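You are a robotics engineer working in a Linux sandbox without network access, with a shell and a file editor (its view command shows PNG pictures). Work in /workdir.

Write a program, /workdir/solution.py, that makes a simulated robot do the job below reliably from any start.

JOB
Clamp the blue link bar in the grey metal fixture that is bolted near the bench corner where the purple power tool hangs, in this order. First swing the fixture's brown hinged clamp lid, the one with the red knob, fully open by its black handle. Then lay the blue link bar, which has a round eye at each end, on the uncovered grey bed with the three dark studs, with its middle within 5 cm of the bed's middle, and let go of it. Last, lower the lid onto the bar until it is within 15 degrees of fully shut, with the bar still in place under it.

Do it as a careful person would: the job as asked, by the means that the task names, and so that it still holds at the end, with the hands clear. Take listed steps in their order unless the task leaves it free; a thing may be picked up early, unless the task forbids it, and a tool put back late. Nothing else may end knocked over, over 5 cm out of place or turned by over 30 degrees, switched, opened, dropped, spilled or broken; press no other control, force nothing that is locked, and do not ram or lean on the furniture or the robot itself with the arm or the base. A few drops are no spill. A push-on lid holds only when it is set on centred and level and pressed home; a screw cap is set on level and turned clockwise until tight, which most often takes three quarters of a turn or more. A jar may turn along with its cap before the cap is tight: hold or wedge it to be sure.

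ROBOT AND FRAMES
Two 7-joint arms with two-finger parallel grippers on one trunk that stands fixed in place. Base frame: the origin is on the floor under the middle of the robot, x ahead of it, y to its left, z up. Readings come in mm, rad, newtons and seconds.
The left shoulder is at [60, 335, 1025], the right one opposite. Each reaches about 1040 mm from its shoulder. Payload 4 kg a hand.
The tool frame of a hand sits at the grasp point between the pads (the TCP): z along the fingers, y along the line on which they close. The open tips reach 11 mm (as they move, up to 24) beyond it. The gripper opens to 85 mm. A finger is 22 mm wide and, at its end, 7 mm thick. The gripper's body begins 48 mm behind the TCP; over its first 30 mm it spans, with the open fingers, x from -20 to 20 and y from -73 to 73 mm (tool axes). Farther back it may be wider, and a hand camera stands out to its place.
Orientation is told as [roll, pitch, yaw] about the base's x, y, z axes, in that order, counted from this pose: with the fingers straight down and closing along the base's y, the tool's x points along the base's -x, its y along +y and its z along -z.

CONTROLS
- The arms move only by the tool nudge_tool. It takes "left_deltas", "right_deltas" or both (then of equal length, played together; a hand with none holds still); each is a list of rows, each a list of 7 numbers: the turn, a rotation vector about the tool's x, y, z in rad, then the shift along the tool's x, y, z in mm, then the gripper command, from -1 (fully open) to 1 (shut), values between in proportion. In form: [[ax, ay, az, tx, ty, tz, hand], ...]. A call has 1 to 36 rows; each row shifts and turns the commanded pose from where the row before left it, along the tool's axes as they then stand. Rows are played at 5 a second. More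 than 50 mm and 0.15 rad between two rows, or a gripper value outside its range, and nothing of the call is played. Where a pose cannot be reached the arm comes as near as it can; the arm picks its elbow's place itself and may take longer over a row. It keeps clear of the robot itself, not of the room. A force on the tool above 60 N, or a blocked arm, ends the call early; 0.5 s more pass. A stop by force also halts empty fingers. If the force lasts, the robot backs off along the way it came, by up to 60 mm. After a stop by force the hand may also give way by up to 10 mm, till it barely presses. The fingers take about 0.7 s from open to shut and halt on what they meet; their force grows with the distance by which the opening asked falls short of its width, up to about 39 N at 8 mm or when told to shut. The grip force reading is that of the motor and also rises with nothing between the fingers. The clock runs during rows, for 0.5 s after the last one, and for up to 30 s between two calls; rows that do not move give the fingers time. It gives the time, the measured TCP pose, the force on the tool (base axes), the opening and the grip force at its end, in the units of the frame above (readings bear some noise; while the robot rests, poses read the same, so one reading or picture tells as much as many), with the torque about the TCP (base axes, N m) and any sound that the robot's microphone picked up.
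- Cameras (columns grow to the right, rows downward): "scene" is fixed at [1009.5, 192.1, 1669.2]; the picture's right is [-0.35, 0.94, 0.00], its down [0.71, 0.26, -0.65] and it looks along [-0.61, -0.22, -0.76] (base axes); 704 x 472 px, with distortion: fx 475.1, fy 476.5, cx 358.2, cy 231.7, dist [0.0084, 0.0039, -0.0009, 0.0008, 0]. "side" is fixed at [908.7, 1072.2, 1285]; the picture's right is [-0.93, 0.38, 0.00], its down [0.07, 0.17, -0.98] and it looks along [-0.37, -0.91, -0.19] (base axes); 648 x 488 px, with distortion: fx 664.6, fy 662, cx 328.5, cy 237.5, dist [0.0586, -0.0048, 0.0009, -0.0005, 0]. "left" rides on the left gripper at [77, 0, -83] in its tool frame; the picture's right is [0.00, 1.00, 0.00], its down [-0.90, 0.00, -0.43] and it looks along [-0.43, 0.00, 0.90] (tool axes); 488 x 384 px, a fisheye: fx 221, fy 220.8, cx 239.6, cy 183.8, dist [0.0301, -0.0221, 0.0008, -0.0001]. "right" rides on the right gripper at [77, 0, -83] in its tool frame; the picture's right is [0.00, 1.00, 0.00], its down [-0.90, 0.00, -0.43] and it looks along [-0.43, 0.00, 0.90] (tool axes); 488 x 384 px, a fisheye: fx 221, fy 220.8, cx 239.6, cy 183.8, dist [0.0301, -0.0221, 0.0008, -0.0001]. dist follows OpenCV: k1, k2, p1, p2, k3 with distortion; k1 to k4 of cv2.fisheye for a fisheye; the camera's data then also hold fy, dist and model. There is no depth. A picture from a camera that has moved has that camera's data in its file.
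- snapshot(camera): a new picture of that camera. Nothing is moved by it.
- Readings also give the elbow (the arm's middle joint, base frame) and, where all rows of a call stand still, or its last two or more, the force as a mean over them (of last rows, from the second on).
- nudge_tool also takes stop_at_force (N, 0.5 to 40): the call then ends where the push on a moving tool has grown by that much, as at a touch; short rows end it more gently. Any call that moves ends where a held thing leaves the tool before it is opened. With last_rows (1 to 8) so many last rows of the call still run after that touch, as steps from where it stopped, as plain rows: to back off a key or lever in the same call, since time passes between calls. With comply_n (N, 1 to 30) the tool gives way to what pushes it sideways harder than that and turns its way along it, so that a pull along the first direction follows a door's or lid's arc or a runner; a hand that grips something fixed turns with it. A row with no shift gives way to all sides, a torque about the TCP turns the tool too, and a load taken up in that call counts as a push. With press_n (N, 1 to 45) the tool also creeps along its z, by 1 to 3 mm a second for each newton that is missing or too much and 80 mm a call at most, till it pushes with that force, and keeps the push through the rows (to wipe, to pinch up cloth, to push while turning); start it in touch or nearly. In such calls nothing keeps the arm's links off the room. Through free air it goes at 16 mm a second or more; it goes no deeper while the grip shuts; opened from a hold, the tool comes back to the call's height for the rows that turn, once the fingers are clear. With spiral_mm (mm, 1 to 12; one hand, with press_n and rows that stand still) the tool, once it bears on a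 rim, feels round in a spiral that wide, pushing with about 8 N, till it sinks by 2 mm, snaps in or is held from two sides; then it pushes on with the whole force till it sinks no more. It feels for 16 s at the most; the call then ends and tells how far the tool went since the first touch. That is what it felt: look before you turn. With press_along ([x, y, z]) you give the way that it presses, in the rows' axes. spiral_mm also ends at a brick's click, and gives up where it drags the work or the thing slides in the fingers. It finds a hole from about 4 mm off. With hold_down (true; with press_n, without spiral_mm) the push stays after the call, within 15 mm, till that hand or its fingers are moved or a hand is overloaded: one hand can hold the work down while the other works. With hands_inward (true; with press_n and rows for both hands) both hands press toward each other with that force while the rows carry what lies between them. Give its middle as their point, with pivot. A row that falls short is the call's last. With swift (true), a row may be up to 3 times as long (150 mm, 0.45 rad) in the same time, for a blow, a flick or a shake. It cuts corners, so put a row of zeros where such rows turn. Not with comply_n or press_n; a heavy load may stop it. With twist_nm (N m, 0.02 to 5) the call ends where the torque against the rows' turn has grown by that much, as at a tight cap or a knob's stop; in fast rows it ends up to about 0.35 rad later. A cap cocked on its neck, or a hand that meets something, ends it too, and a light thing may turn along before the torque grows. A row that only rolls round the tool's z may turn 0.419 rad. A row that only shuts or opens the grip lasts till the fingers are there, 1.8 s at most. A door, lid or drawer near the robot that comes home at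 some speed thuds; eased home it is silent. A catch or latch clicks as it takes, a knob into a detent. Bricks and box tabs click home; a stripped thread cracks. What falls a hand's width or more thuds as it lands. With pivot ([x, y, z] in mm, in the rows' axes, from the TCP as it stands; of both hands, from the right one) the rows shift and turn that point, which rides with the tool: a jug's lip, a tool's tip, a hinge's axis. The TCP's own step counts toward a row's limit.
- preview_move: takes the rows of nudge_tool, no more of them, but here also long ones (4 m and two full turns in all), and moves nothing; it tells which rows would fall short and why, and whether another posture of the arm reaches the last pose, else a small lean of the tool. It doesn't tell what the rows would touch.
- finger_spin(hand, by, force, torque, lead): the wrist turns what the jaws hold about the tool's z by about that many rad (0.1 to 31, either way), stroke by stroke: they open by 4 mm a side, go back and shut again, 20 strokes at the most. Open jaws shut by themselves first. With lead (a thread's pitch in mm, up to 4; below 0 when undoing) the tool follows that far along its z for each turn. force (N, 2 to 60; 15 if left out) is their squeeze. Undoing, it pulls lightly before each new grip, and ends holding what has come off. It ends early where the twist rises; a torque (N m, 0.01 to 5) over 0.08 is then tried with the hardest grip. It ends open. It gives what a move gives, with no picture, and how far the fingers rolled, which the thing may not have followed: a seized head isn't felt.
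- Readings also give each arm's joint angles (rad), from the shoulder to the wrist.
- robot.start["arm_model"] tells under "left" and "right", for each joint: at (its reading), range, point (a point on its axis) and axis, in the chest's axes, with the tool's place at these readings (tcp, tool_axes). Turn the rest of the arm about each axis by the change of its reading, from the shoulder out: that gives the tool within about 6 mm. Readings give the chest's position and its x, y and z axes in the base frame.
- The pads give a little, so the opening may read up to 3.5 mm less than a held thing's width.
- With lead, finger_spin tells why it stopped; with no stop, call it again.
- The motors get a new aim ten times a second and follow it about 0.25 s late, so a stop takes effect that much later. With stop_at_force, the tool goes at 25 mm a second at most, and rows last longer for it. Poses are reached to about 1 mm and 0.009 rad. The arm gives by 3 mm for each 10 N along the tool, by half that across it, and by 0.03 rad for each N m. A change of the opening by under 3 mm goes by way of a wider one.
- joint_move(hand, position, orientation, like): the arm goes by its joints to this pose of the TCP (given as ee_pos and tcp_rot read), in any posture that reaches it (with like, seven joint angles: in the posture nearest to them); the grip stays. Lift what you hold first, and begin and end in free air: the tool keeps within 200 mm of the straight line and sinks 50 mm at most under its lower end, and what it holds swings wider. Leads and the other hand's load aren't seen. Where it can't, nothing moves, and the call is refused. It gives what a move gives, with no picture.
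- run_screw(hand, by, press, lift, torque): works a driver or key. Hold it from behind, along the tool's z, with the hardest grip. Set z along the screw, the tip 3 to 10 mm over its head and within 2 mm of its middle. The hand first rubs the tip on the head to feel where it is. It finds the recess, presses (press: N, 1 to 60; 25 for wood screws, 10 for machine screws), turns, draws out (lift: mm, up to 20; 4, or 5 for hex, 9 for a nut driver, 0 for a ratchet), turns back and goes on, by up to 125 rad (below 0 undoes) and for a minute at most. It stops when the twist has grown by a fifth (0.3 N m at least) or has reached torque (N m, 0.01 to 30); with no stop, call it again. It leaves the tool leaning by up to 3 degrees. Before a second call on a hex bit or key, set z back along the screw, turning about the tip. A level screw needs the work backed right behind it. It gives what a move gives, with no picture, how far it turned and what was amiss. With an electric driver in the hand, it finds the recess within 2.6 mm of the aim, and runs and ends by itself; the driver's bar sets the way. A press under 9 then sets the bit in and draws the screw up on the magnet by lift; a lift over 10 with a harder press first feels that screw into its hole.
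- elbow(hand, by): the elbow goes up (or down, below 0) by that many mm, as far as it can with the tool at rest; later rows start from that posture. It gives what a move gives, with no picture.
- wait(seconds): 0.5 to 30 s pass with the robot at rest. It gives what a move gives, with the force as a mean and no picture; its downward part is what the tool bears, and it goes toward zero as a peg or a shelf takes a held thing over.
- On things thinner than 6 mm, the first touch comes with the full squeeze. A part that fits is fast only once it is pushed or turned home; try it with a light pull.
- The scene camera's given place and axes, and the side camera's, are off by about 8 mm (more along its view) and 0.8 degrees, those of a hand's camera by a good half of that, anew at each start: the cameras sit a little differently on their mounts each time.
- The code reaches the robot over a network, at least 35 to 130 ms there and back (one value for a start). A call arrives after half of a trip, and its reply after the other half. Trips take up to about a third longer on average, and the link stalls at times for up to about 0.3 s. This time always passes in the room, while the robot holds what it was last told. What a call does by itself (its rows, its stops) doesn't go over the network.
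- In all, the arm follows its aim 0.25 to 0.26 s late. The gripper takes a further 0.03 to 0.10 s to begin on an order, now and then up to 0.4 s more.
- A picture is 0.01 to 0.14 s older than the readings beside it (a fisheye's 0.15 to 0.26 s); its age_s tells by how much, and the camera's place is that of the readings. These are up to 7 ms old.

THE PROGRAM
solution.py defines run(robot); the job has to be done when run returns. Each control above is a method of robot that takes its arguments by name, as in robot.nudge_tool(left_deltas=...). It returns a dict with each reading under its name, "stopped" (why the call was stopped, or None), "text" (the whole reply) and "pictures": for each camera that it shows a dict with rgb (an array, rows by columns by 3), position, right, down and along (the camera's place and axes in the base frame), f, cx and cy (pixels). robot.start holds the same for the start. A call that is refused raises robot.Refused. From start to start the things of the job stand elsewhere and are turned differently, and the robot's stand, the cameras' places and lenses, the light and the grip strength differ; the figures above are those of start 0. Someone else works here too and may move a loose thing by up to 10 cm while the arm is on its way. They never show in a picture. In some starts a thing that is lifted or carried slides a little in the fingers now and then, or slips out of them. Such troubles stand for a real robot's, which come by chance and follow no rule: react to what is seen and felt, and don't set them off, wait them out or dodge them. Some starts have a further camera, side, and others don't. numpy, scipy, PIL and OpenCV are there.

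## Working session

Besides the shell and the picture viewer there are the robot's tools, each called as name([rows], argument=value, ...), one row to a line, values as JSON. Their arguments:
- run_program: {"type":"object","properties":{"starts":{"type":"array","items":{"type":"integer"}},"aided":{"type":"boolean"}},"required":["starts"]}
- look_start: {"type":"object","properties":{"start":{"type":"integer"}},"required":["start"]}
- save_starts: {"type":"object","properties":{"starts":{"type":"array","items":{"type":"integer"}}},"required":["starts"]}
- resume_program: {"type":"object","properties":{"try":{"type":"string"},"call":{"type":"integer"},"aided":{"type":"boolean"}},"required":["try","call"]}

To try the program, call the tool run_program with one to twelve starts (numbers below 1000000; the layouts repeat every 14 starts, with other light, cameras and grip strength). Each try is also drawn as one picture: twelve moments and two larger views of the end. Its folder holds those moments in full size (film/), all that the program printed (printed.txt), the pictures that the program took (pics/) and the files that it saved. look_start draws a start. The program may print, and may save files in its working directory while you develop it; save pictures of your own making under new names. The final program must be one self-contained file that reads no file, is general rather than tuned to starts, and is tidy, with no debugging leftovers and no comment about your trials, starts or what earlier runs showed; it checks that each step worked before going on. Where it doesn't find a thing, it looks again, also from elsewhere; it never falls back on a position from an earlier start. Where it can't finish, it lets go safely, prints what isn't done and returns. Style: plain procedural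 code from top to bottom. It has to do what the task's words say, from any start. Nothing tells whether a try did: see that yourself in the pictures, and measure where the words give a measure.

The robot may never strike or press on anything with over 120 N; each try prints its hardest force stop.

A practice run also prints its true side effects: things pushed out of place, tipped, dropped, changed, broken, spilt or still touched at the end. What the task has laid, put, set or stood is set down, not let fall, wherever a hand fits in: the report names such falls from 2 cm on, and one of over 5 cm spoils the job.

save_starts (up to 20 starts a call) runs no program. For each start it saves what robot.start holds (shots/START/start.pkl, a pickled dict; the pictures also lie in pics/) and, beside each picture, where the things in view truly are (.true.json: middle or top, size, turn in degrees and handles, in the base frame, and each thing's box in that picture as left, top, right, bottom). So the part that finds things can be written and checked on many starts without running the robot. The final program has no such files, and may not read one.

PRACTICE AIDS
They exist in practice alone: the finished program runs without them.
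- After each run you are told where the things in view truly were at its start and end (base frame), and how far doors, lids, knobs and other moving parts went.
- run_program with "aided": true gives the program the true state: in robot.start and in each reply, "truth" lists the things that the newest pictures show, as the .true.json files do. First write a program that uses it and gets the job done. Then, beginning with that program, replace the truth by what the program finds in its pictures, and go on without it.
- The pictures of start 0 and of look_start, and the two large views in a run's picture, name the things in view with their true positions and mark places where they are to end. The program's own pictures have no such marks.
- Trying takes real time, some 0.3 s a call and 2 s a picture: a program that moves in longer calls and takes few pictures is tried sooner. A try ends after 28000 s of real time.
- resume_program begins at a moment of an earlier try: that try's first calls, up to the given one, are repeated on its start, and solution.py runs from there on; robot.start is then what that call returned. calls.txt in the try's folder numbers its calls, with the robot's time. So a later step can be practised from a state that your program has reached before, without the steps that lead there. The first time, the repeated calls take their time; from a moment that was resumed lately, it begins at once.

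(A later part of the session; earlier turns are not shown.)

View /workdir/w/o.png

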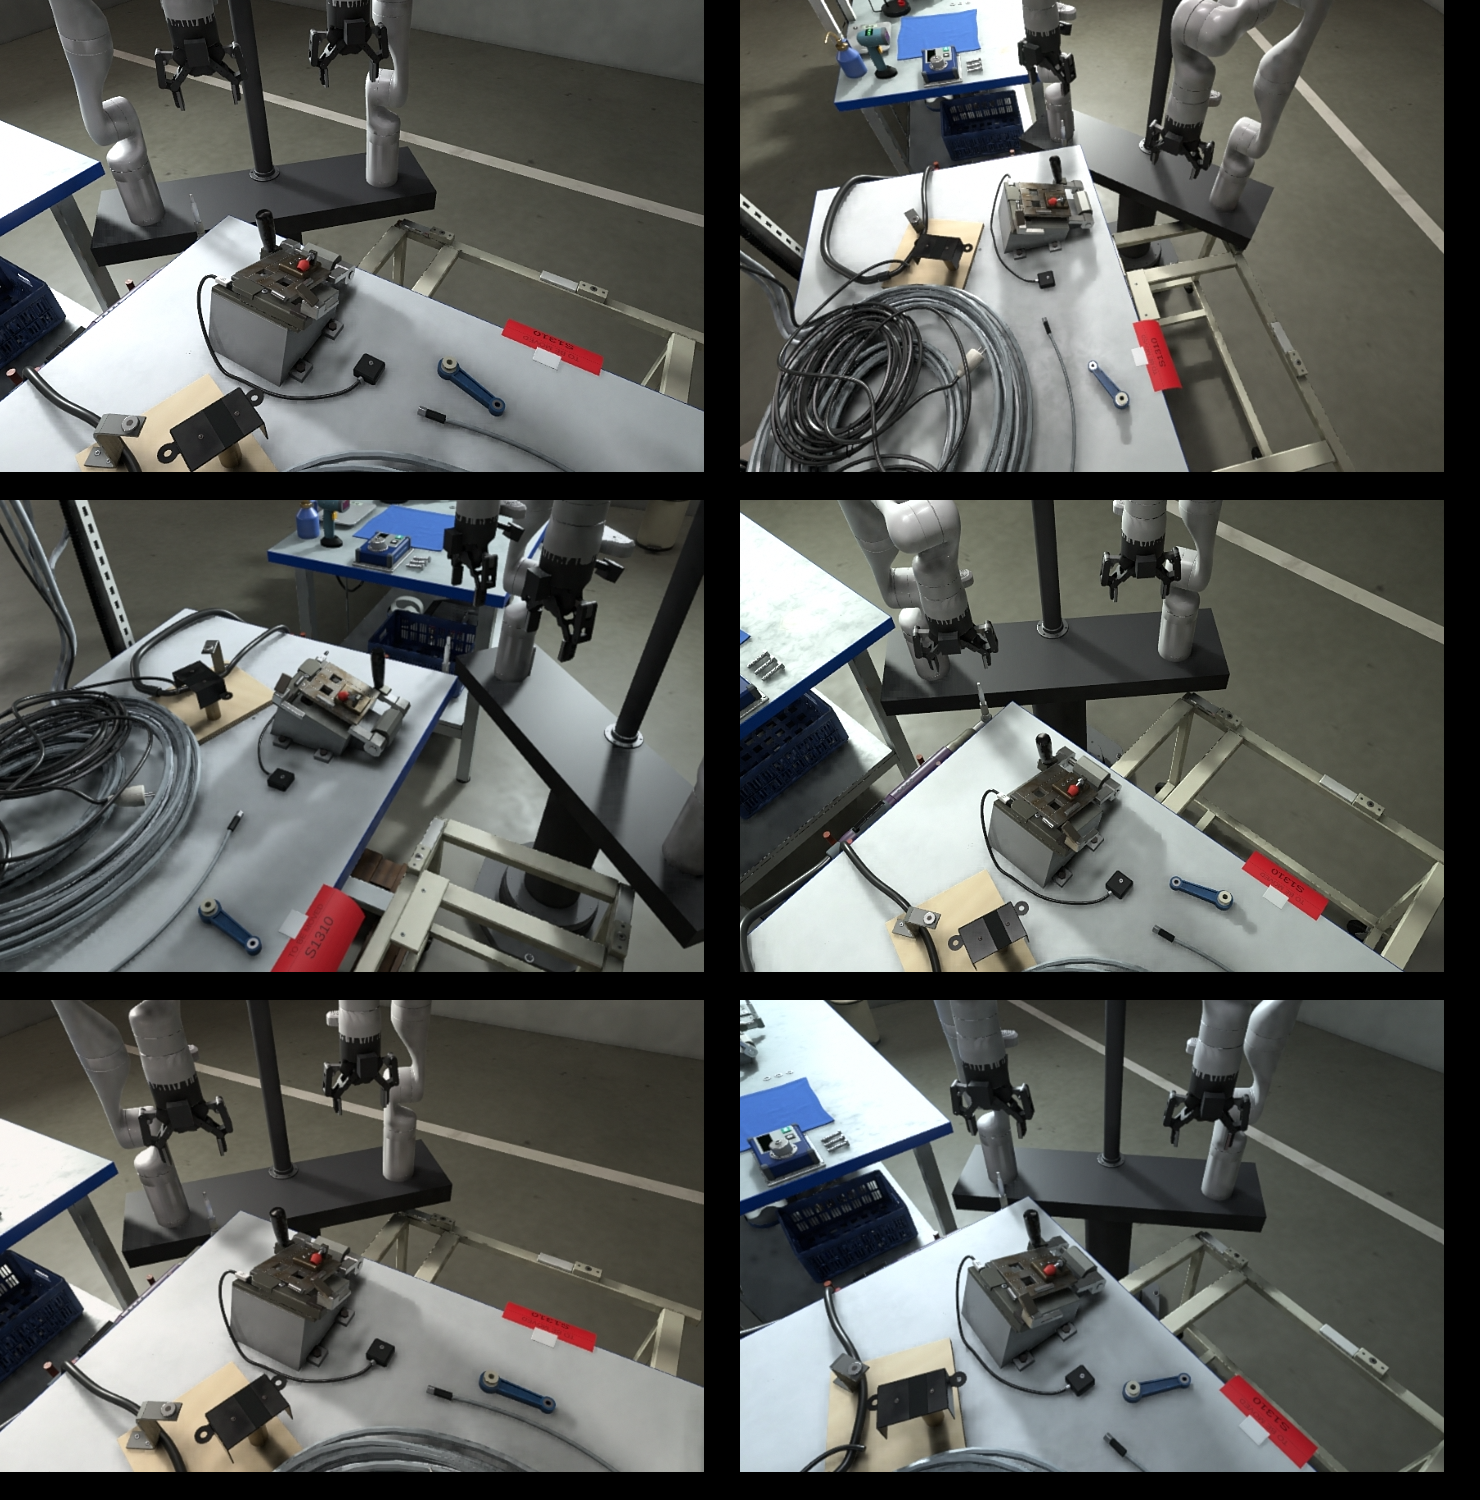

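```bash
cd /workdir; cat > w/lib.py <<'E'
import numpy as np, cv2, pickle
from scipy.spatial.transform import Rotation as Rot

DOWN = np.diag([-1.0, 1.0, -1.0])
Z = np.array([0.0, 0.0, 1.0])
def unit(a): a=np.asarray(a,float); return a/np.linalg.norm(a)
def turn(axis, deg): return Rot.from_rotvec(unit(axis)*np.radians(deg)).as_matrix()
def pose(r, hand):
    return np.array(r[hand+'_ee_pos'],float), Rot.from_euler('xyz', r[hand+'_tcp_rot']).as_matrix() @ DOWN
def frame(z, y):
    z=unit(z); y=unit(y-z*(y@z)); return np.column_stack([np.cross(y,z),y,z])
def line(a, b, mm=40, rad=0.13):
    (p,R),(q,S)=a,b
    w=Rot.from_matrix(R.T@S).as_rotvec()
    n=max(1,int(np.ceil(max(np.linalg.norm(q-p)/mm,np.linalg.norm(w)/rad))))
    return [(p+(q-p)*k/n,R@Rot.from_rotvec(w*k/n).as_matrix()) for k in range(1,n+1)]
def rows_of(a, path, grip):
    rows=[];p,R=a
    for q,S in path:
        rows.append([float(x) for x in (*Rot.from_matrix(R.T@S).as_rotvec(),*(R.T@(q-p)),grip)]);p,R=q,S
    return rows
class S: pass
def follow(robot, hand, path, grip, **kw):
    for i in range(0,len(path),36):
        S.r=robot.nudge_tool(**{hand+'_deltas':rows_of(pose(S.r,hand),path[i:i+36],grip)},**kw)
        if S.r['stopped']: break
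    p,R=pose(S.r,hand)
    print(hand,'t',S.r['time'],'p',p,'err',np.round(p-path[-1][0],1),'ang',round(np.degrees(Rot.from_matrix(R.T@path[-1][1]).magnitude()),2),'F',S.r[hand+'_contact_force'],'M',S.r[hand+'_moment'],'w',S.r[hand+'_width'],'gf',S.r[hand+'_gripper_force'],'stop',S.r['stopped'], list(S.r['pictures']))
    return S.r
def move(robot, hand, p, R, grip, mm=40, rad=0.13, **kw):
    return follow(robot,hand,line(pose(S.r,hand),(np.asarray(p,float),R),mm,rad),grip,**kw)
def grip(robot,hand,g):
    S.r=robot.nudge_tool(**{hand+'_deltas':[[0,0,0,0,0,0,g]]*3})
    print(hand,'grip',S.r[hand+'_width'],S.r[hand+'_gripper_force'],S.r[hand+'_contact_force'],S.r[hand+'_moment'],S.r[hand+'_ee_pos'])
def snap(robot,cam,name):
    r=robot.snapshot(camera=cam)
    pickle.dump({'pic':r['pictures'][cam],'r':{k:v for k,v in r.items() if k!='pictures'},'last':{k:v for k,v in S.r.items() if k!='pictures'}},open(name+'.pkl','wb'))
    return r
def thing(r,name):
    t=r['truth']; t=t['things'] if isinstance(t,dict) else t
    return next((o for o in t if o['name']==name),None)
E
cat > w/e1.py <<'E'
def run(robot):
    S.r=robot.start
    c=thing(S.r,'near fixture clamp'); print(c)
    P=np.array(c['pivot']); u=unit([1,-1,0]); v=unit([1,1,0])
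    F=lambda a,b,c:P+a*u+b*v+c*Z
    Rv=frame(-Z,v)
    move(robot,'left',[420,300,1200],DOWN,-1)
    print(S.r['text'])
    move(robot,'right',F(60,70,200),Rv,-1); r=snap(robot,'right','a0'); print(r['text'])
    move(robot,'right',F(130,70,190),Rv,-1); snap(robot,'right','a1')
    move(robot,'right',F(80,30,190),turn(Z,60)@Rv,-1); snap(robot,'right','a2')
    move(robot,'right',F(80,30,190),turn(Z,120)@Rv,-1); snap(robot,'right','a3')
    move(robot,'right',F(52,3,200),Rv,-1)
    H=F(51.6,3.5,100)
    Rg=turn(v,35)@Rv
    print('z axis',Rg[:,2])
    move(robot,'right',H-90*Rg[:,2],Rg,-0.3); snap(robot,'right','a4')
    move(robot,'right',H,Rg,-0.3,stop_at_force=8); snap(robot,'right','a5'); snap(robot,'side','a6')
    grip(robot,'right',1)
    for a0 in range(0,90,15):
        path=[(P+turn(-v,a)@(H-P),turn(-v,a)@Rg) for a in np.linspace(a0,a0+15,5)[1:]]
        follow(robot,'right',path,1)
        print(thing(S.r,'near fixture clamp'))
    for a0 in (90,92,94,96):
        path=[(P+turn(-v,a)@(H-P),turn(-v,a)@Rg) for a in [a0+1,a0+2]]
        follow(robot,'right',path,1,stop_at_force=12)
        print(thing(S.r,'near fixture clamp'))
        if S.r['stopped']: break
    snap(robot,'side','a7')
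    grip(robot,'right',-0.3)
    p,R=pose(S.r,'right')
    move(robot,'right',p-60*R[:,2]+60*Z,R,-0.3)
    print(thing(S.r,'near fixture clamp'))
    move(robot,'right',F(0,0,250),Rv,-1)
    move(robot,'right',F(130,70,190),Rv,-1); snap(robot,'right','b0')
    move(robot,'right',F(150,72,140),Rv,-1); snap(robot,'right','b1')
    move(robot,'right',F(150,72,190),Rv,-1)
    move(robot,'right',F(112,72,170),turn(Z,90)@Rv,-1); snap(robot,'right','b2')
    move(robot,'right',F(112,72,130),turn(Z,90)@Rv,-1); snap(robot,'right','b3')
    move(robot,'right',F(112,72,220),turn(Z,90)@Rv,-1)
    move(robot,'right',[400,-250,1200],DOWN,-1)
    snap(robot,'scene','b4');snap(robot,'side','b5')
    b=np.array(thing(robot.start,'link arm')['centre'])
    move(robot,'left',b+[0,0,200],DOWN,-1); snap(robot,'left','c0')
    move(robot,'left',b+[0,0,50],DOWN,-1); snap(robot,'left','c1')
    move(robot,'left',b+[0,0,30],turn(Z,-50)@DOWN,-1); snap(robot,'left','c2')
    move(robot,'left',b+[0,0,200],DOWN,-1)
E
cat w/lib.py w/e1.py > solution.py
```

```text
(no output)
```

run_program(starts=[0], aided=true)

```text
start 0: the program ran to its end; ended at 63 s after 50 calls; force stops 0; side effects: none; picture: runs/002_start0/film.png
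truly, at the start (base frame, mm): near fixture clamp middle [589.0, -75.0, 988.0], turned to -0.0 degrees (shut 0.0, open 95.0); link arm middle [690.0, 135.0, 907.0], turned 40.0 degrees; near fixture middle [641.0, -86.0, 970.0], turned -45.0 degrees; purple nutrunner bit middle [316.0, -244.0, 889.0], turned to 0.0 degrees (shut 0.0, open 360.0); blue link arm bush middle [724.0, 163.0, 920.0], slid to 0.0 (shut 0.0, open 10.0); near fixture swing stop middle [747.0, -59.0, 1043.0], turned to -90.0 degrees (shut -90.0, open 0.0)
truly, at the end (base frame, mm): near fixture clamp middle [509.0, 5.0, 999.0], turned to 95.0 degrees (shut 0.0, open 95.0); link arm middle [690.0, 135.0, 907.0], turned 40.0 degrees; near fixture middle [641.0, -86.0, 970.0], turned -45.0 degrees; blue link arm bush middle [724.0, 163.0, 920.0], slid to 0.0 (shut 0.0, open 10.0); near fixture swing stop middle [747.0, -59.0, 1043.0], turned to -90.0 degrees (shut -90.0, open 0.0); round sensor connector middle [883.0, 83.0, 907.0], turned -45.0 degrees; red tag middle [812.0, 327.0, 879.0], turned -45.0 degrees; purple nutrunner bit middle [316.0, -244.0, 889.0], turned to 0.0 degrees (shut 0.0, open 360.0); sensor lead middle [729.0, -163.0, 931.0]; white plug middle [1045.0, 4.0, 951.0], turned -50.0 degrees; black sensor bracket middle [878.0, -207.0, 1003.0], turned -45.0 degrees; angle nutrunner middle [471.0, -400.0, 826.0], turned -45.0 degrees; purple nutrunner trigger middle [558.0, -487.0, 857.0], turned to -0.0 degrees (shut 0.0, open 8.0)
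truly, parts that move: near fixture clamp turns from 0 (shut) to 95 (open) degrees: -0 at the start, -0 to 95 on the way, 95 at the end; purple nutrunner bit turns from 0 (shut) to 360 (open) degrees: 0 at the start, 0 to 0 on the way, 0 at the end; blue link arm bush slides from 0 (shut) to 10 (open) mm: 0 at the start, 0 to 0 on the way, 0 at the end; near fixture swing stop turns from -90 (shut) to 0 (open) degrees: -90 at the start, -90 to -90 on the way, -90 at the end; purple nutrunner trigger turns from 0 (shut) to 8 (open) degrees: -0 at the start, -0 to -0 on the way, -0 at the end
 'pivot': [506.0, -71.0, 942.0], 'now': 94.5, 'shut_open': [0.0, 95.0]}
right t 33.8 p [434.4   5.4 981.9] err [ 1.  -1.2  2.7] ang 0.22 F [23.7, -17.0, -0.9] M [0.11, 0.31, -0.05] w 29.1 gf 38.6 stop None []
{'name': 'near fixture clamp', 'centre': [509.0, 5.0, 999.0], 'handles': [[443.0, -4.0, 986.0]], 'moves': 'turns', 'axis': [-0.71, -0.71, 0.0], 'pivot': [506.0, -71.0, 942.0], 'now': 95.0, 'shut_open': [0.0, 95.0]}
right grip 55.7 0.0 [0.0, 0.1, -0.9] [0.02, -0.01, 0.04] [434.4, 5.3, 981.9]
right t 37.5 p [ 379.4   53.8 1070.3] err [-17.2  10.8   1.1] ang 1.14 F [0.8, 0.5, 0.0] M [0.0, 0.02, 0.0] w 55.7 gf 0.1 stop None []
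{'name': 'near fixture clamp', 'centre': [509.0, 5.0, 999.0], 'handles': [[443.0, -4.0, 986.0]], 'moves': 'turns', 'axis': [-0.71, -0.71, 0.0], 'pivot': [506.0, -71.0, 942.0], 'now': 95.0, 'shut_open': [0.0, 95.0]}
right t 39.9 p [ 507.6  -68.2 1192.9] err [1.6 2.8 0.9] ang 0.33 F [-0.6, 1.2, 0.2] M [-0.08, -0.02, -0.03] w 85.1 gf 0.1 stop None []
right t 41.9 p [ 602.8  -99.6 1146.4] err [-44.6  13.8  14.4] ang 0.32 F [-0.1, 0.3, 0.3] M [-0.01, 0.04, 0.0] w 85.1 gf 0.1 stop None []
right t 43.2 p [ 654.9 -123.6 1096.4] err [-8.1  2.6 14.4] ang 0.47 F [0.0, 0.5, 1.1] M [-0.01, -0.01, -0.02] w 85.1 gf 0.0 stop None []
right t 44.1 p [ 654.4 -123.7 1097.2] err [ -8.6   2.5 -34.8] ang 0.43 F [-0.1, -0.5, 0.1] M [0.01, -0.01, -0.01] w 85.1 gf 0.1 stop None []
right t 48.0 p [ 637.6 -106.7 1106.1] err [ 1.5 -7.4 -5.9] ang 20.77 F [0.0, 0.7, -0.7] M [-0.01, 0.0, 0.02] w 85.1 gf 0.1 stop None []
right t 49.3 p [ 635.4 -104.4 1093.1] err [-0.7 -5.1 21.1] ang 14.19 F [0.0, -0.2, 0.4] M [-0.01, 0.01, -0.03] w 85.1 gf 0.0 stop None []
right t 50.1 p [ 633.8 -103.6 1095.2] err [ -2.3  -4.3 -66.8] ang 13.36 F [-0.9, 0.1, -0.3] M [-0.03, -0.02, -0.01] w 85.1 gf 0.1 stop None []
right t 52.5 p [ 400.6 -251.  1201.5] err [ 0.6 -1.   1.5] ang 0.23 F [0.6, -0.5, -0.2] M [-0.02, 0.03, 0.02] w 85.1 gf 0.0 stop None []
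left t 56.1 p [ 648.9  161.2 1118.8] err [-41.1  26.2  11.8] ang 0.29 F [-1.0, -0.2, -0.3] M [-0.01, 0.01, -0.01] w 85.2 gf 0.0 stop None []
left t 57.7 p [691.9 132.8 958.5] err [ 1.9 -2.2  1.5] ang 0.13 F [-0.3, 0.1, 0.2] M [-0.02, 0.03, -0.01] w 85.2 gf 0.0 stop None []
left t 61.0 p [689.7 136.  942.2] err [-0.3  1.   5.2] ang 14.42 F [0.7, -0.8, 0.7] M [-0.03, 0.0, -0.01] w 85.2 gf 0.1 stop None []
left t 62.6 p [ 687.4  135.6 1044.1] err [ -2.6   0.6 -62.9] ang 13.64 F [0.2, 1.6, 0.2] M [0.0, -0.01, 0.01] w 85.2 gf 0.0 stop None []
```

```bash
cd /workdir; ls runs/002_start0 runs/002_start0/pics; cut -c1-230 runs/002_start0/printed.txt | sed -e "s/'moves.*'now'/now/" | head -90
```

```text
runs/002_start0:
a0.pkl
a1.pkl
a2.pkl
a3.pkl
a4.pkl
a5.pkl
a6.pkl
a7.pkl
b0.pkl
b1.pkl
b2.pkl
b3.pkl
b4.pkl
b5.pkl
c0.pkl
c1.pkl
c2.pkl
calls.txt
film
film.png
pics
printed.txt
solution.py

runs/002_start0/pics:
000_left.json
000_left.png
000_right.json
000_right.png
000_scene.json
000_scene.png
000_side.json
000_side.png
003_right.json
003_right.png
005_right.json
005_right.png
008_right.json
008_right.png
010_right.json
010_right.png
014_right.json
014_right.png
017_right.json
017_right.png
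018_side.json
018_side.png
032_side.json
032_side.png
039_right.json
039_right.png
041_right.json
041_right.png
045_right.json
045_right.png
047_right.json
047_right.png
050_scene.json
050_scene.png
051_side.json
051_side.png
053_left.json
053_left.png
056_left.json
056_left.png
058_left.json
058_left.png
{'name': 'near fixture clamp', 'centre': [589.0, -75.0, 988.0], 'handles': [[545.0, -105.0, 1030.0]], now: -0.0, 'shut_open': [0.0, 95.0]}
left t 1.6 p [ 419.   299.9 1200.2] err [-1.  -0.1  0.2] ang 0.16 F [0.0, 0.1, 0.2] M [0.03, 0.01, -0.02] w 85.2 gf 0.1 stop None []
time: 1.6
left_ee_pos: [419.0, 299.9, 1200.2]
left_tcp_rot: [-0.002, -0.002, 0.0]
left_contact_force: [0.0, 0.1, 0.2]
left_moment: [0.03, 0.01, -0.02]
left_width: 85.2
left_gripper_force: 0.1
left_joint angles: [-0.374, 0.162, -0.571, 1.213, 0.087, 1.789, 2.969]
left_elbow: [118.6, 359.4, 1440.6]
right_ee_pos: [347.3, -144.9, 1177.1]
right_tcp_rot: [0.0, 0.0, 0.0]
right_contact_force: [-0.1, 0.3, 0.2]
right_moment: [0.02, -0.01, -0.02]
right_width: 85.0
right_gripper_force: 0.1
right_joint angles: [0.586, 0.072, 0.019, 1.367, -0.002, 1.705, 2.574]
right_elbow: [86.9, -318.1, 1447.3]
left joints allow a turn about the tool's z of: [0.175, -6.109]
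chest position: [0.0, -0.0, 1024.7]
chest axes: [[1.0, 0.0001, 0.0], [-0.0001, 1.0, 0.0], [0.0, 0.0, 1.0]]
right t 4.0 p [ 590.2  -64.4 1143.4] err [-7.7 -0.5  1.4] ang 1.3 F [0.2, 0.1, 1.7] M [-0.01, 0.02, 0.0] w 85.0 gf 0.0 stop None []
taken
right t 4.9 p [ 602.2  -77.5 1138.8] err [-45.2  35.9   6.8] ang 1.0 F [0.7, 0.4, -0.7] M [-0.01, -0.01, -0.02] w 85.0 gf 0.0 stop None []
right t 7.2 p [ 584.6 -107.9 1130.6] err [ 0.8 -1.5 -1.4] ang 0.29 F [0.0, 0.1, 0.0] M [-0.01, 0.01, 0.01] w 85.0 gf 0.0 stop None []
right t 9.6 p [ 582.3 -108.4 1130.5] err [-1.5 -2.  -1.5] ang 34.61 F [-0.4, -0.6, -0.5] M [0.03, 0.0, -0.02] w 85.0 gf 0.0 stop None []
right t 12.7 p [ 545.5 -105.4 1142.7] err [0.6 0.2 0.7] ang 0.39 F [0.1, -0.6, -0.4] M [-0.01, 0.0, -0.01] w 85.0 gf 0.0 stop None []
z axis [-0.40557979  0.40557979 -0.81915204]
right t 15.4 p [ 571.1 -135.9 1120.8] err [-10.4   5.6   5.1] ang 7.92 F [0.9, 0.6, -0.7] M [-0.01, 0.0, -0.01] w 55.2 gf 0.0 stop None []
right t 19.6 p [ 544.  -103.5 1041.8] err [-1.   1.5 -0.2] ang 0.29 F [-0.1, 0.3, 0.0] M [0.01, 0.03, 0.03] w 55.2 gf 0.1 stop None []
right grip 29.1 38.5 [-0.6, -1.9, 2.0] [-0.24, 0.34, 0.32] [543.6, -103.5, 1041.6]
right t 22.8 p [ 531.6  -91.6 1047.2] err [ 6.2 -6.1 -4.7] ang 0.82 F [6.7, -8.1, -7.7] M [-0.32, 0.11, 0.06] w 29.1 gf 38.8 stop None []
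{'name': 'near fixture clamp', 'centre': [584.0, -70.0, 997.0], 'handles': [[536.0, -96.0, 1036.0]], now: 8.4, 'shut_open': [0.0, 95.0]}
right t 24.1 p [ 505.2  -65.5 1053.2] err [ 0.5 -0.7 -1.2] ang 0.54 F [9.0, -6.1, -14.1] M [0.14, -0.25, -0.23] w 29.1 gf 38.9 stop None []
{'name': 'near fixture clamp', 'centre': [568.0, -54.0, 1012.0], 'handles': [[511.0, -71.0, 1044.0]], now: 28.4, 'shut_open': [0.0, 95.0]}
right t 25.5 p [ 484.7  -44.8 1048.2] err [ 0.4 -0.5 -1. ] ang 0.04 F [11.2, -6.7, -12.9] M [0.13, -0.19, -0.21] w 29.1 gf 38.5 stop None []
{'name': 'near fixture clamp', 'centre': [554.0, -40.0, 1018.0], 'handles': [[492.0, -52.0, 1041.0]], now: 43.5, 'shut_open': [0.0, 95.0]}
right t 26.9 p [ 467.   -27.3 1036.9] err [ 1.5 -1.8  0.2] ang 0.19 F [14.5, -5.7, -13.6] M [0.18, -0.19, -0.22] w 29.1 gf 38.6 stop None []
{'name': 'near fixture clamp', 'centre': [541.0, -27.0, 1019.0], 'handles': [[476.0, -36.0, 1033.0]], now: 57.6, 'shut_open': [0.0, 95.0]}
right t 28.3 p [ 451.2  -11.5 1019.2] err [ 1.6 -1.8  1.5] ang 0.18 F [18.4, -9.3, -12.7] M [0.21, -0.05, -0.35] w 29.1 gf 38.9 stop None []
{'name': 'near fixture clamp', 'centre': [528.0, -13.0, 1015.0], 'handles': [[460.0, -21.0, 1018.0]], now: 72.3, 'shut_open': [0.0, 95.0]}
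right t 29.7 p [4.389e+02 9.000e-01 9.955e+02] err [ 1.1 -1.3  1.9] ang 0.19 F [19.3, -13.1, -10.2] M [0.29, -0.17, -0.03] w 29.1 gf 38.8 stop None []
{'name': 'near fixture clamp', 'centre': [515.0, -1.0, 1006.0], 'handles': [[448.0, -8.0, 998.0]], now: 87.4, 'shut_open': [0.0, 95.0]}
right t 30.7 p [437.1   2.5 991. ] err [ 0.6 -0.9  0.9] ang 0.19 F [20.5, -13.0, -8.9] M [0.13, 0.04, -0.26] w 29.1 gf 38.2 stop None []
{'name': 'near fixture clamp', 'centre': [513.0, 1.0, 1004.0], 'handles': [[446.0, -7.0, 994.0]], now: 90.0, 'shut_open': [0.0, 95.0]}
right t 31.8 p [435.8   4.  987. ] err [ 0.4 -0.6  0.5] ang 0.12 F [18.7, -14.9, -8.0] M [0.14, -0.07, -0.16] w 29.1 gf 38.9 stop None []
{'name': 'near fixture clamp', 'centre': [511.0, 3.0, 1002.0], 'handles': [[445.0, -5.0, 990.0]], now: 92.3, 'shut_open': [0.0, 95.0]}
right t 32.9 p [434.7   5.2 983. ] err [ 0.4 -0.4  0.1] ang 0.17 F [22.8, -16.3, -8.1] M [0.16, -0.06, 0.13] w 29.1 gf 39.0 stop None []
{'name': 'near fixture clamp', 'centre': [509.0, 5.0, 1000.0], 'handles': [[444.0, -4.0, 987.0]], now: 94.5, 'shut_open': [0.0, 95.0]}
right t 33.8 p [434.4   5.4 981.9] err [ 1.  -1.2  2.7] ang 0.22 F [23.7, -17.0, -0.9] M [0.11, 0.31, -0.05] w 29.1 gf 38.6 stop None []
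{'name': 'near fixture clamp', 'centre': [509.0, 5.0, 999.0], 'handles': [[443.0, -4.0, 986.0]], now: 95.0, 'shut_open': [0.0, 95.0]}
right grip 55.7 0.0 [0.0, 0.1, -0.9] [0.02, -0.01, 0.04] [434.4, 5.3, 981.9]
right t 37.5 p [ 379.4   53.8 1070.3] err [-17.2  10.8   1.1] ang 1.14 F [0.8, 0.5, 0.0] M [0.0, 0.02, 0.0] w 55.7 gf 0.1 stop None []
{'name': 'near fixture clamp', 'centre': [509.0, 5.0, 999.0], 'handles': [[443.0, -4.0, 986.0]], now: 95.0, 'shut_open': [0.0, 95.0]}
right t 39.9 p [ 507.6  -68.2 1192.9] err [1.6 2.8 0.9] ang 0.33 F [-0.6, 1.2, 0.2] M [-0.08, -0.02, -0.03] w 85.1 gf 0.1 stop None []
right t 41.9 p [ 602.8  -99.6 1146.4] err [-44.6  13.8  14.4] ang 0.32 F [-0.1, 0.3, 0.3] M [-0.01, 0.04, 0.0] w 85.1 gf 0.1 stop None []
right t 43.2 p [ 654.9 -123.6 1096.4] err [-8.1  2.6 14.4] ang 0.47 F [0.0, 0.5, 1.1] M [-0.01, -0.01, -0.02] w 85.1 gf 0.0 stop None []
right t 44.1 p [ 654.4 -123.7 1097.2] err [ -8.6   2.5 -34.8] ang 0.43 F [-0.1, -0.5, 0.1] M [0.01, -0.01, -0.01] w 85.1 gf 0.1 stop None []
right t 48.0 p [ 637.6 -106.7 1106.1] err [ 1.5 -7.4 -5.9] ang 20.77 F [0.0, 0.7, -0.7] M [-0.01, 0.0, 0.02] w 85.1 gf 0.1 stop None []
right t 49.3 p [ 635.4 -104.4 1093.1] err [-0.7 -5.1 21.1] ang 14.19 F [0.0, -0.2, 0.4] M [-0.01, 0.01, -0.03] w 85.1 gf 0.0 stop None []
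right t 50.1 p [ 633.8 -103.6 1095.2] err [ -2.3  -4.3 -66.8] ang 13.36 F [-0.9, 0.1, -0.3] M [-0.03, -0.02, -0.01] w 85.1 gf 0.1 stop None []
right t 52.5 p [ 400.6 -251.  1201.5] err [ 0.6 -1.   1.5] ang 0.23 F [0.6, -0.5, -0.2] M [-0.02, 0.03, 0.02] w 85.1 gf 0.0 stop None []
left t 56.1 p [ 648.9  161.2 1118.8] err [-41.1  26.2  11.8] ang 0.29 F [-1.0, -0.2, -0.3] M [-0.01, 0.01, -0.01] w 85.2 gf 0.0 stop None []
left t 57.7 p [691.9 132.8 958.5] err [ 1.9 -2.2  1.5] ang 0.13 F [-0.3, 0.1, 0.2] M [-0.02, 0.03, -0.01] w 85.2 gf 0.0 stop None []
left t 61.0 p [689.7 136.  942.2] err [-0.3  1.   5.2] ang 14.42 F [0.7, -0.8, 0.7] M [-0.03, 0.0, -0.01] w 85.2 gf 0.1 stop None []
left t 62.6 p [ 687.4  135.6 1044.1] err [ -2.6   0.6 -62.9] ang 13.64 F [0.2, 1.6, 0.2] M [0.0, -0.01, 0.01] w 85.2 gf 0.0 stop None []
```

View /workdir/runs/002_start0/film.png

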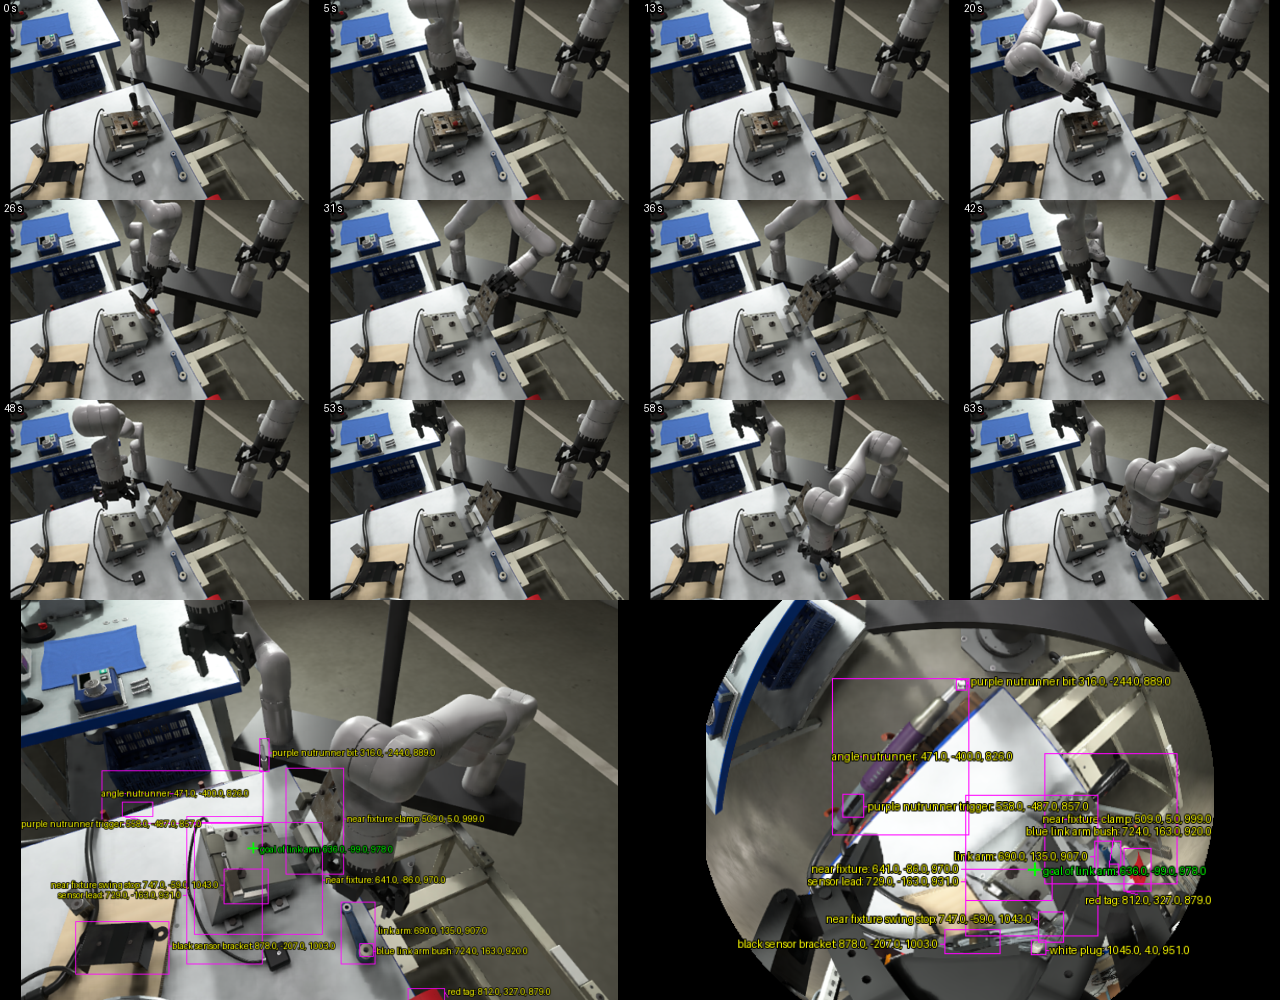

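```bash
cd /workdir; cat > w/mont.py <<'E'
import sys,pickle,cv2,numpy as np
d=sys.argv[1]; k=float(sys.argv[2]); cols=int(sys.argv[3]); ims=[]
for n in sys.argv[4:]:
    im=pickle.load(open(f'{d}/{n}.pkl','rb'))['pic']['rgb'][:,:,::-1] if not n.endswith('png') else cv2.imread(f'{d}/{n}')
    ims.append(cv2.resize(im,None,fx=k,fy=k,interpolation=cv2.INTER_CUBIC))
h=max(i.shape[0] for i in ims); w=max(i.shape[1] for i in ims)
while len(ims)%cols: ims.append(np.zeros((1,1,3),np.uint8))
ims=[np.pad(i,((0,h-i.shape[0]),(0,w-i.shape[1]),(0,0))) for i in ims]
cv2.imwrite('w/o.png',np.vstack([np.hstack(ims[i:i+cols]) for i in range(0,len(ims),cols)]))
E
python3 w/mont.py runs/002_start0 1.6 2 b0 b1 b2 c2; cp w/o.png w/o1.png;  python3 w/mont.py runs/002_start0 1.6 2 a0 a2 a4 a5
```

```text
(no output)
```

View /workdir/w/o1.png

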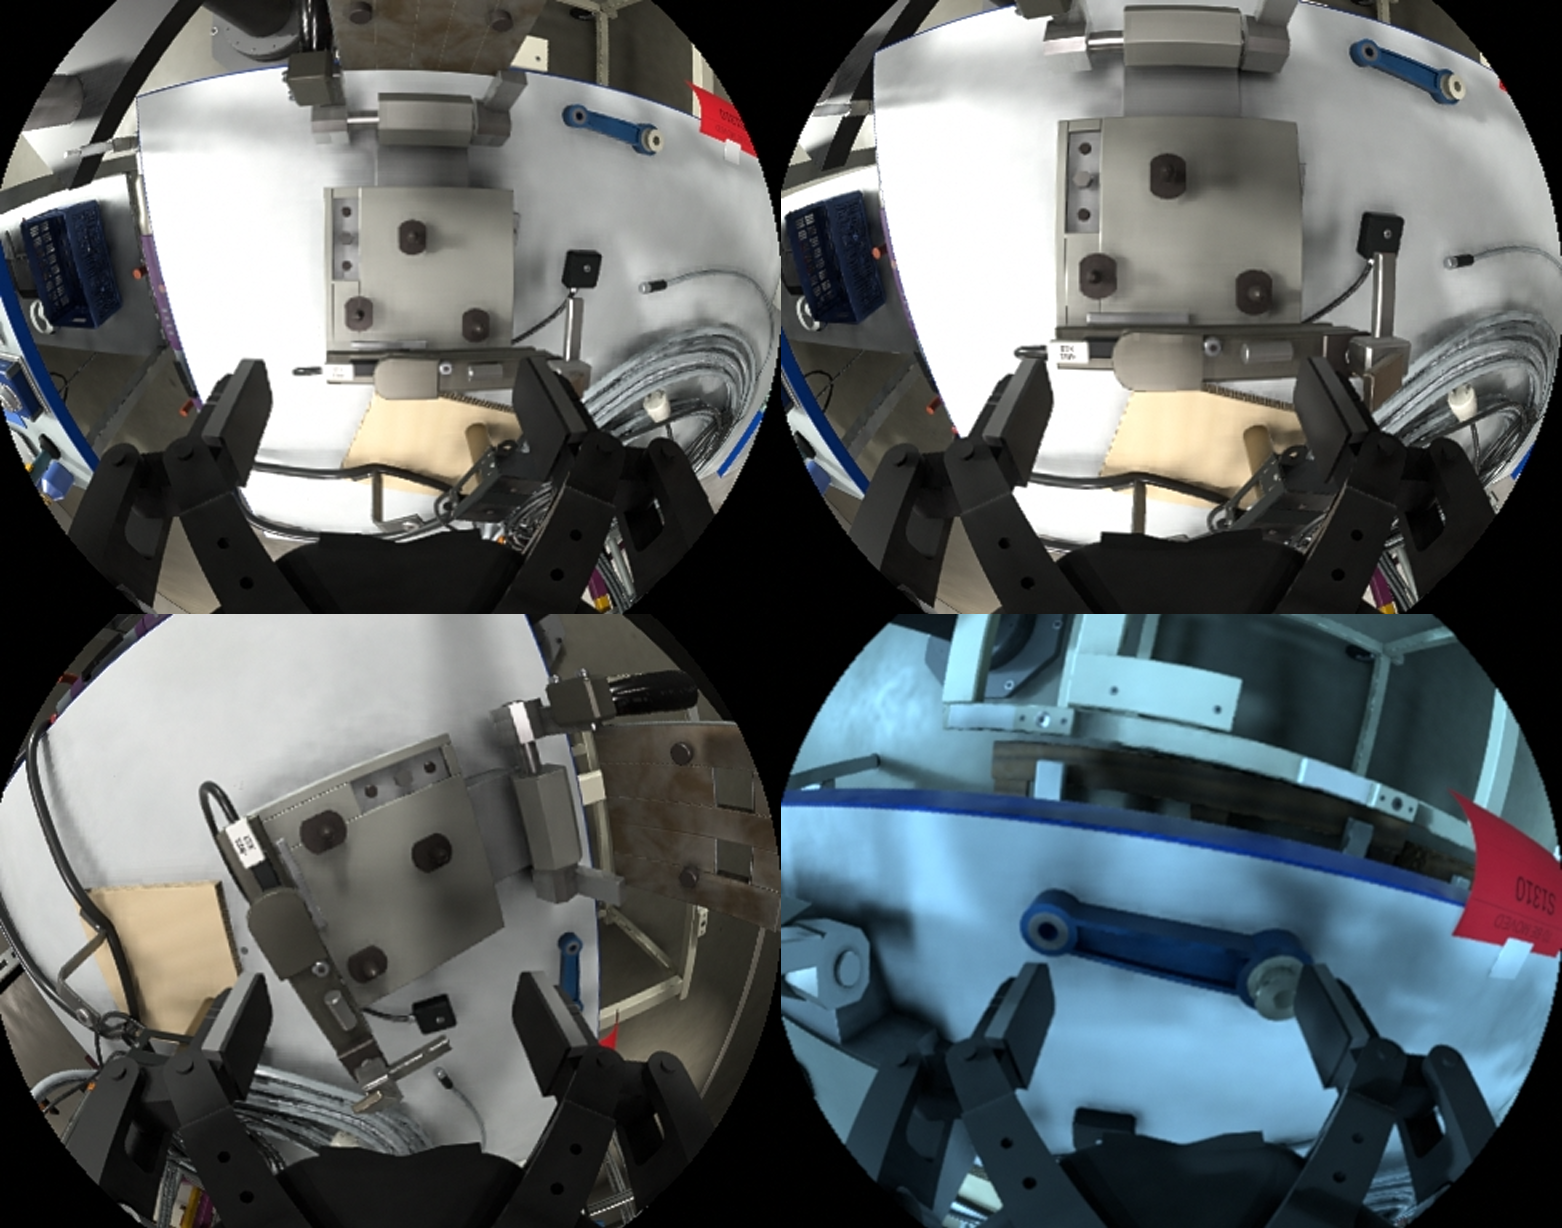

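View /workdir/w/o.png

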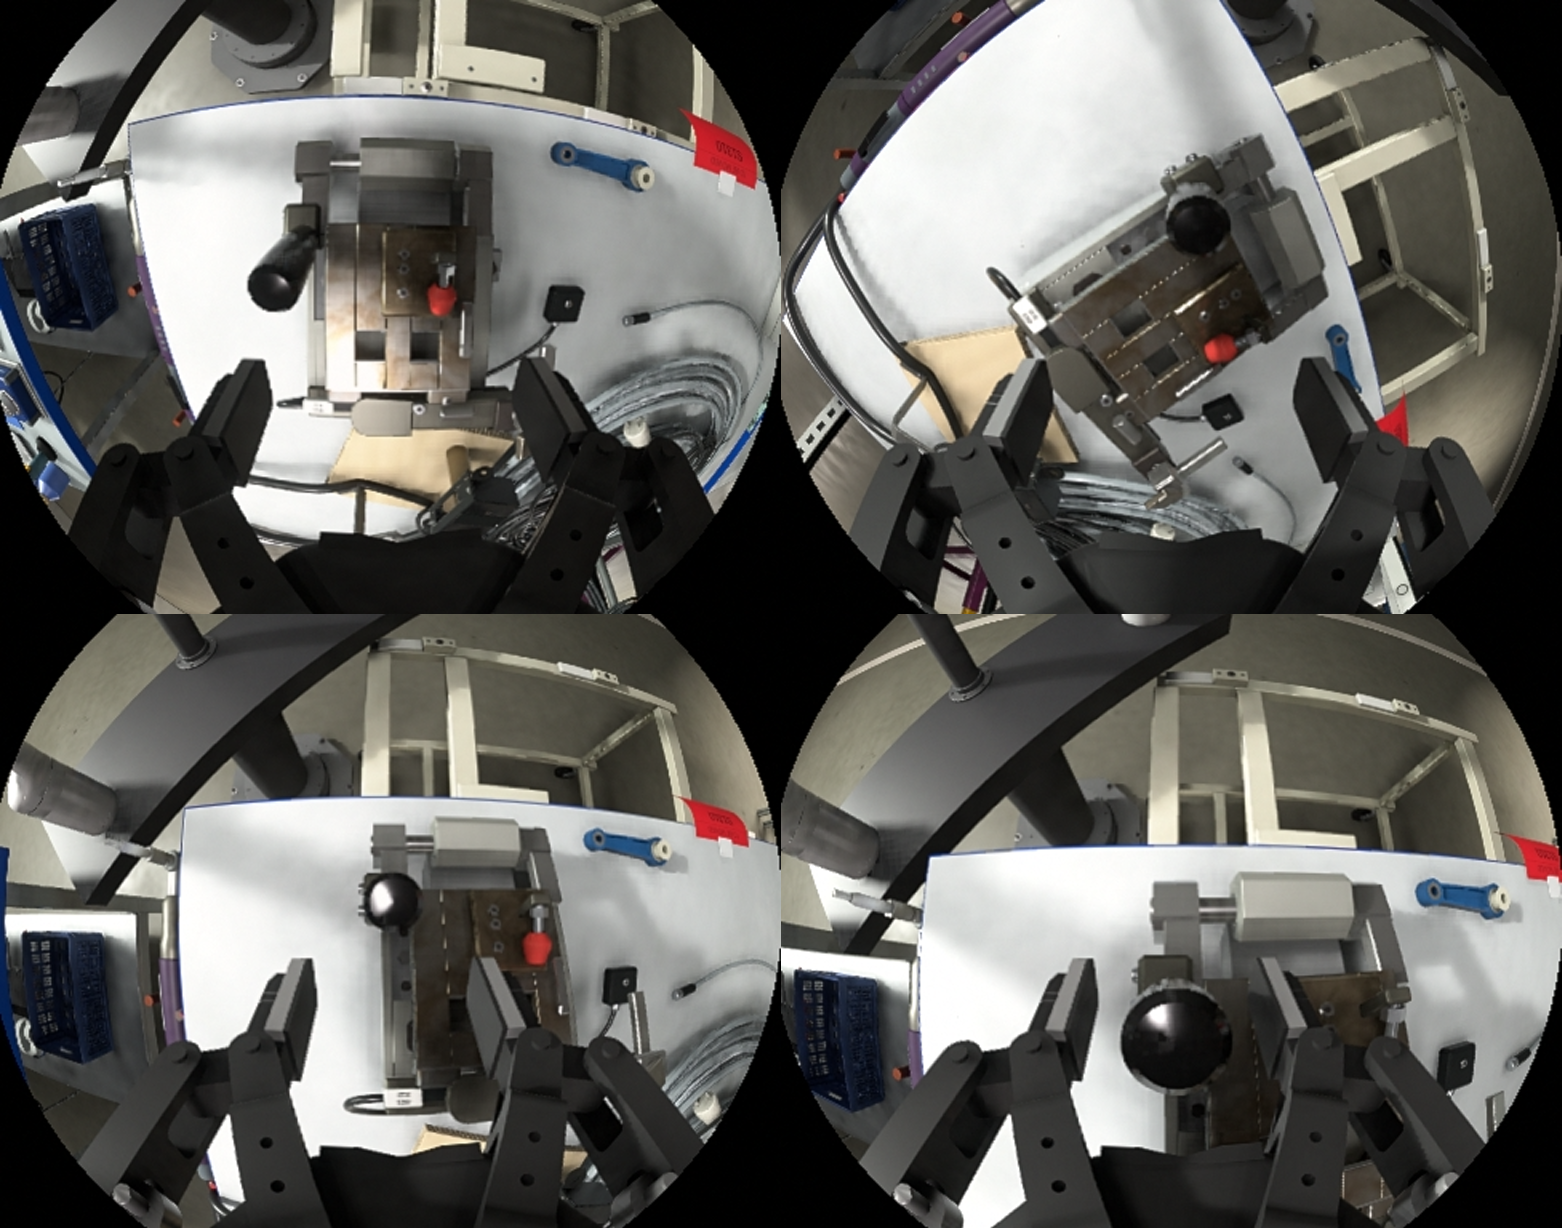

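```bash
cd /workdir; cat > w/cam.py <<'E'
import numpy as np, cv2, pickle
Z=np.array([0,0,1.])
def cmat(pic): return np.array([pic['right'],pic['down'],pic['along']],float)
def project(pic, pts):
    c=(np.asarray(pts,float)-pic['position'])@cmat(pic).T
    k=pic['dist']
    if pic['model']=='fisheye':
        r=np.maximum(np.hypot(c[...,0],c[...,1]),1e-9); t=np.arctan2(r,c[...,2]); t2=t*t
        s=t*(1+t2*(k[0]+t2*(k[1]+t2*(k[2]+t2*k[3]))))/r
        x,y=c[...,0]*s,c[...,1]*s
    else:
        a,b=c[...,0]/c[...,2],c[...,1]/c[...,2]; r2=a*a+b*b
        s=1+r2*(k[0]+r2*(k[1]+r2*k[4]))
        x=a*s+2*k[2]*a*b+k[3]*(r2+2*a*a); y=b*s+k[2]*(r2+2*b*b)+2*k[3]*a*b
    return np.stack([pic['f']*x+pic['cx'],pic['fy']*y+pic['cy']],-1)
def rays(pic, px):
    px=np.asarray(px,float).reshape(-1,1,2)
    K=np.array([[pic['f'],0,pic['cx']],[0,pic['fy'],pic['cy']],[0,0,1.]])
    d=np.asarray(pic['dist'],float)
    n=(cv2.fisheye.undistortPoints(px,K,d) if pic['model']=='fisheye' else cv2.undistortPoints(px,K,d)).reshape(-1,2)
    r=np.column_stack([n,np.ones(len(n))])@cmat(pic)
    return r/np.linalg.norm(r,axis=1,keepdims=True)
def tri(obs):
    A=np.zeros((3,3));b=np.zeros(3)
    for pic,px in obs:
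        d=rays(pic,px)[0];M=np.eye(3)-np.outer(d,d);A+=M;b+=M@pic['position']
    X=np.linalg.solve(A,b)
    return X,[round(float(np.linalg.norm(project(pic,X)-px)),1) for pic,px in obs]
def ortho(pic,o,a,b,ra,rb,k):
    A,B=np.meshgrid(np.arange(ra[0],ra[1],1/k),np.arange(rb[0],rb[1],1/k))
    px=project(pic,o+A[...,None]*a+B[...,None]*b).astype(np.float32)
    return cv2.remap(pic['rgb'],px[...,0],px[...,1],cv2.INTER_CUBIC)
def L(d,n): return pickle.load(open(f'/workdir/runs/{d}/{n}.pkl','rb'))['pic']
E
cat > w/t1.py <<'E'
import sys; sys.path.insert(0,'w')
from cam import *
np.set_printoptions(precision=1,suppress=True)
P=np.array([505.7,-71.2,942]);u=np.array([1,-1,0])/2**.5;v=np.array([1,1,0])/2**.5
s,c=np.sin(np.radians(20)),np.cos(np.radians(20))
e=c*u+s*Z;n=-s*u+c*Z
G=lambda n:L('002_start0',n)
def T(name,*o):
    X,r=tri([(G(a),(np.array(p)+.5)/1.6-.5) for a,p in o]); d=X-P
    print(name,X,'uvz',np.array([d@u,d@v,d[2]]),'e,n',np.array([d@e,d@n]),r)
T('A',('b0',(412,237)),('b1',(387,175)),('b2',(432,239)))
T('B',('b0',(358,314)),('b1',(316,277)),('b2',(322,217)))
T('C',('b0',(476,325)),('b1',(473,293)),('b2',(366,352)))
T('c1',('b0',(326,187)),('b1',(277,120)),('b2',(447,119)))
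T('c2',('b0',(513,189)),('b1',(516,121)),('b2',(504,313)))
T('knob',('a0',(441,299)),('a2',(439,349)),('a4',(537,334)))
T('htop',('a0',(273,286)),('a2',(417,226)),('a4',(391,287)),('a5',(395,422)))
T('win1',('a0',(370,346)),('a2',(349,318)))
T('win2',('a0',(424,347)),('a2',(378,365)))
ims=[ortho(G(a),P+22*n,v,e,(-20,190),(-30,230),3) for a in('b0','b1','b2')]
cv2.imwrite('w/o.png',np.hstack(ims)[:,:,::-1])
E
python3 w/t1.py; python3 w/mont.py runs/002_start0 1 2 b4 b5; mv w/o.png w/o1.png; python3 w/t1.py >/dev/null
```

```text
A [616.3 -82.6 968.8] uvz [86.3 70.2 26.8] e,n [90.3 -4.4] [0.7, 1.4, 2.0]
B [ 626.6 -152.   987.3] uvz [142.6  28.4  45.3] e,n [149.5  -6.2] [0.9, 1.5, 2.5]
C [698.7 -92.4 992.2] uvz [151.4 121.5  50.2] e,n [159.4  -4.7] [0.3, 0.7, 0.9]
c1 [ 542.4 -105.2  949.9] uvz [49.9  1.9  7.9] e,n [49.6 -9.7] [1.4, 0.9, 2.4]
c2 [648.8   2.4 951.3] uvz [ 49.2 153.2   9.3] e,n [49.4 -8.1] [0.5, 1.0, 1.3]
knob [ 636.   -54.9 1011.9] uvz [ 80.6 103.7  69.9] e,n [99.7 38.1] [1.3, 1.7, 0.7]
htop [ 546.3 -103.6 1059.8] uvz [ 51.6   5.8 117.8] e,n [88.8 93.1] [1.4, 2.9, 0.5, 2.5]
win1 [ 633.  -120.6 1002.9] uvz [124.9  55.1  60.9] e,n [138.2  14.5] [1.6, 1.7]
win2 [ 662.3  -91.5 1006.1] uvz [125.1  96.3  64.1] e,n [139.4  17.4] [0.1, 0.0]
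```

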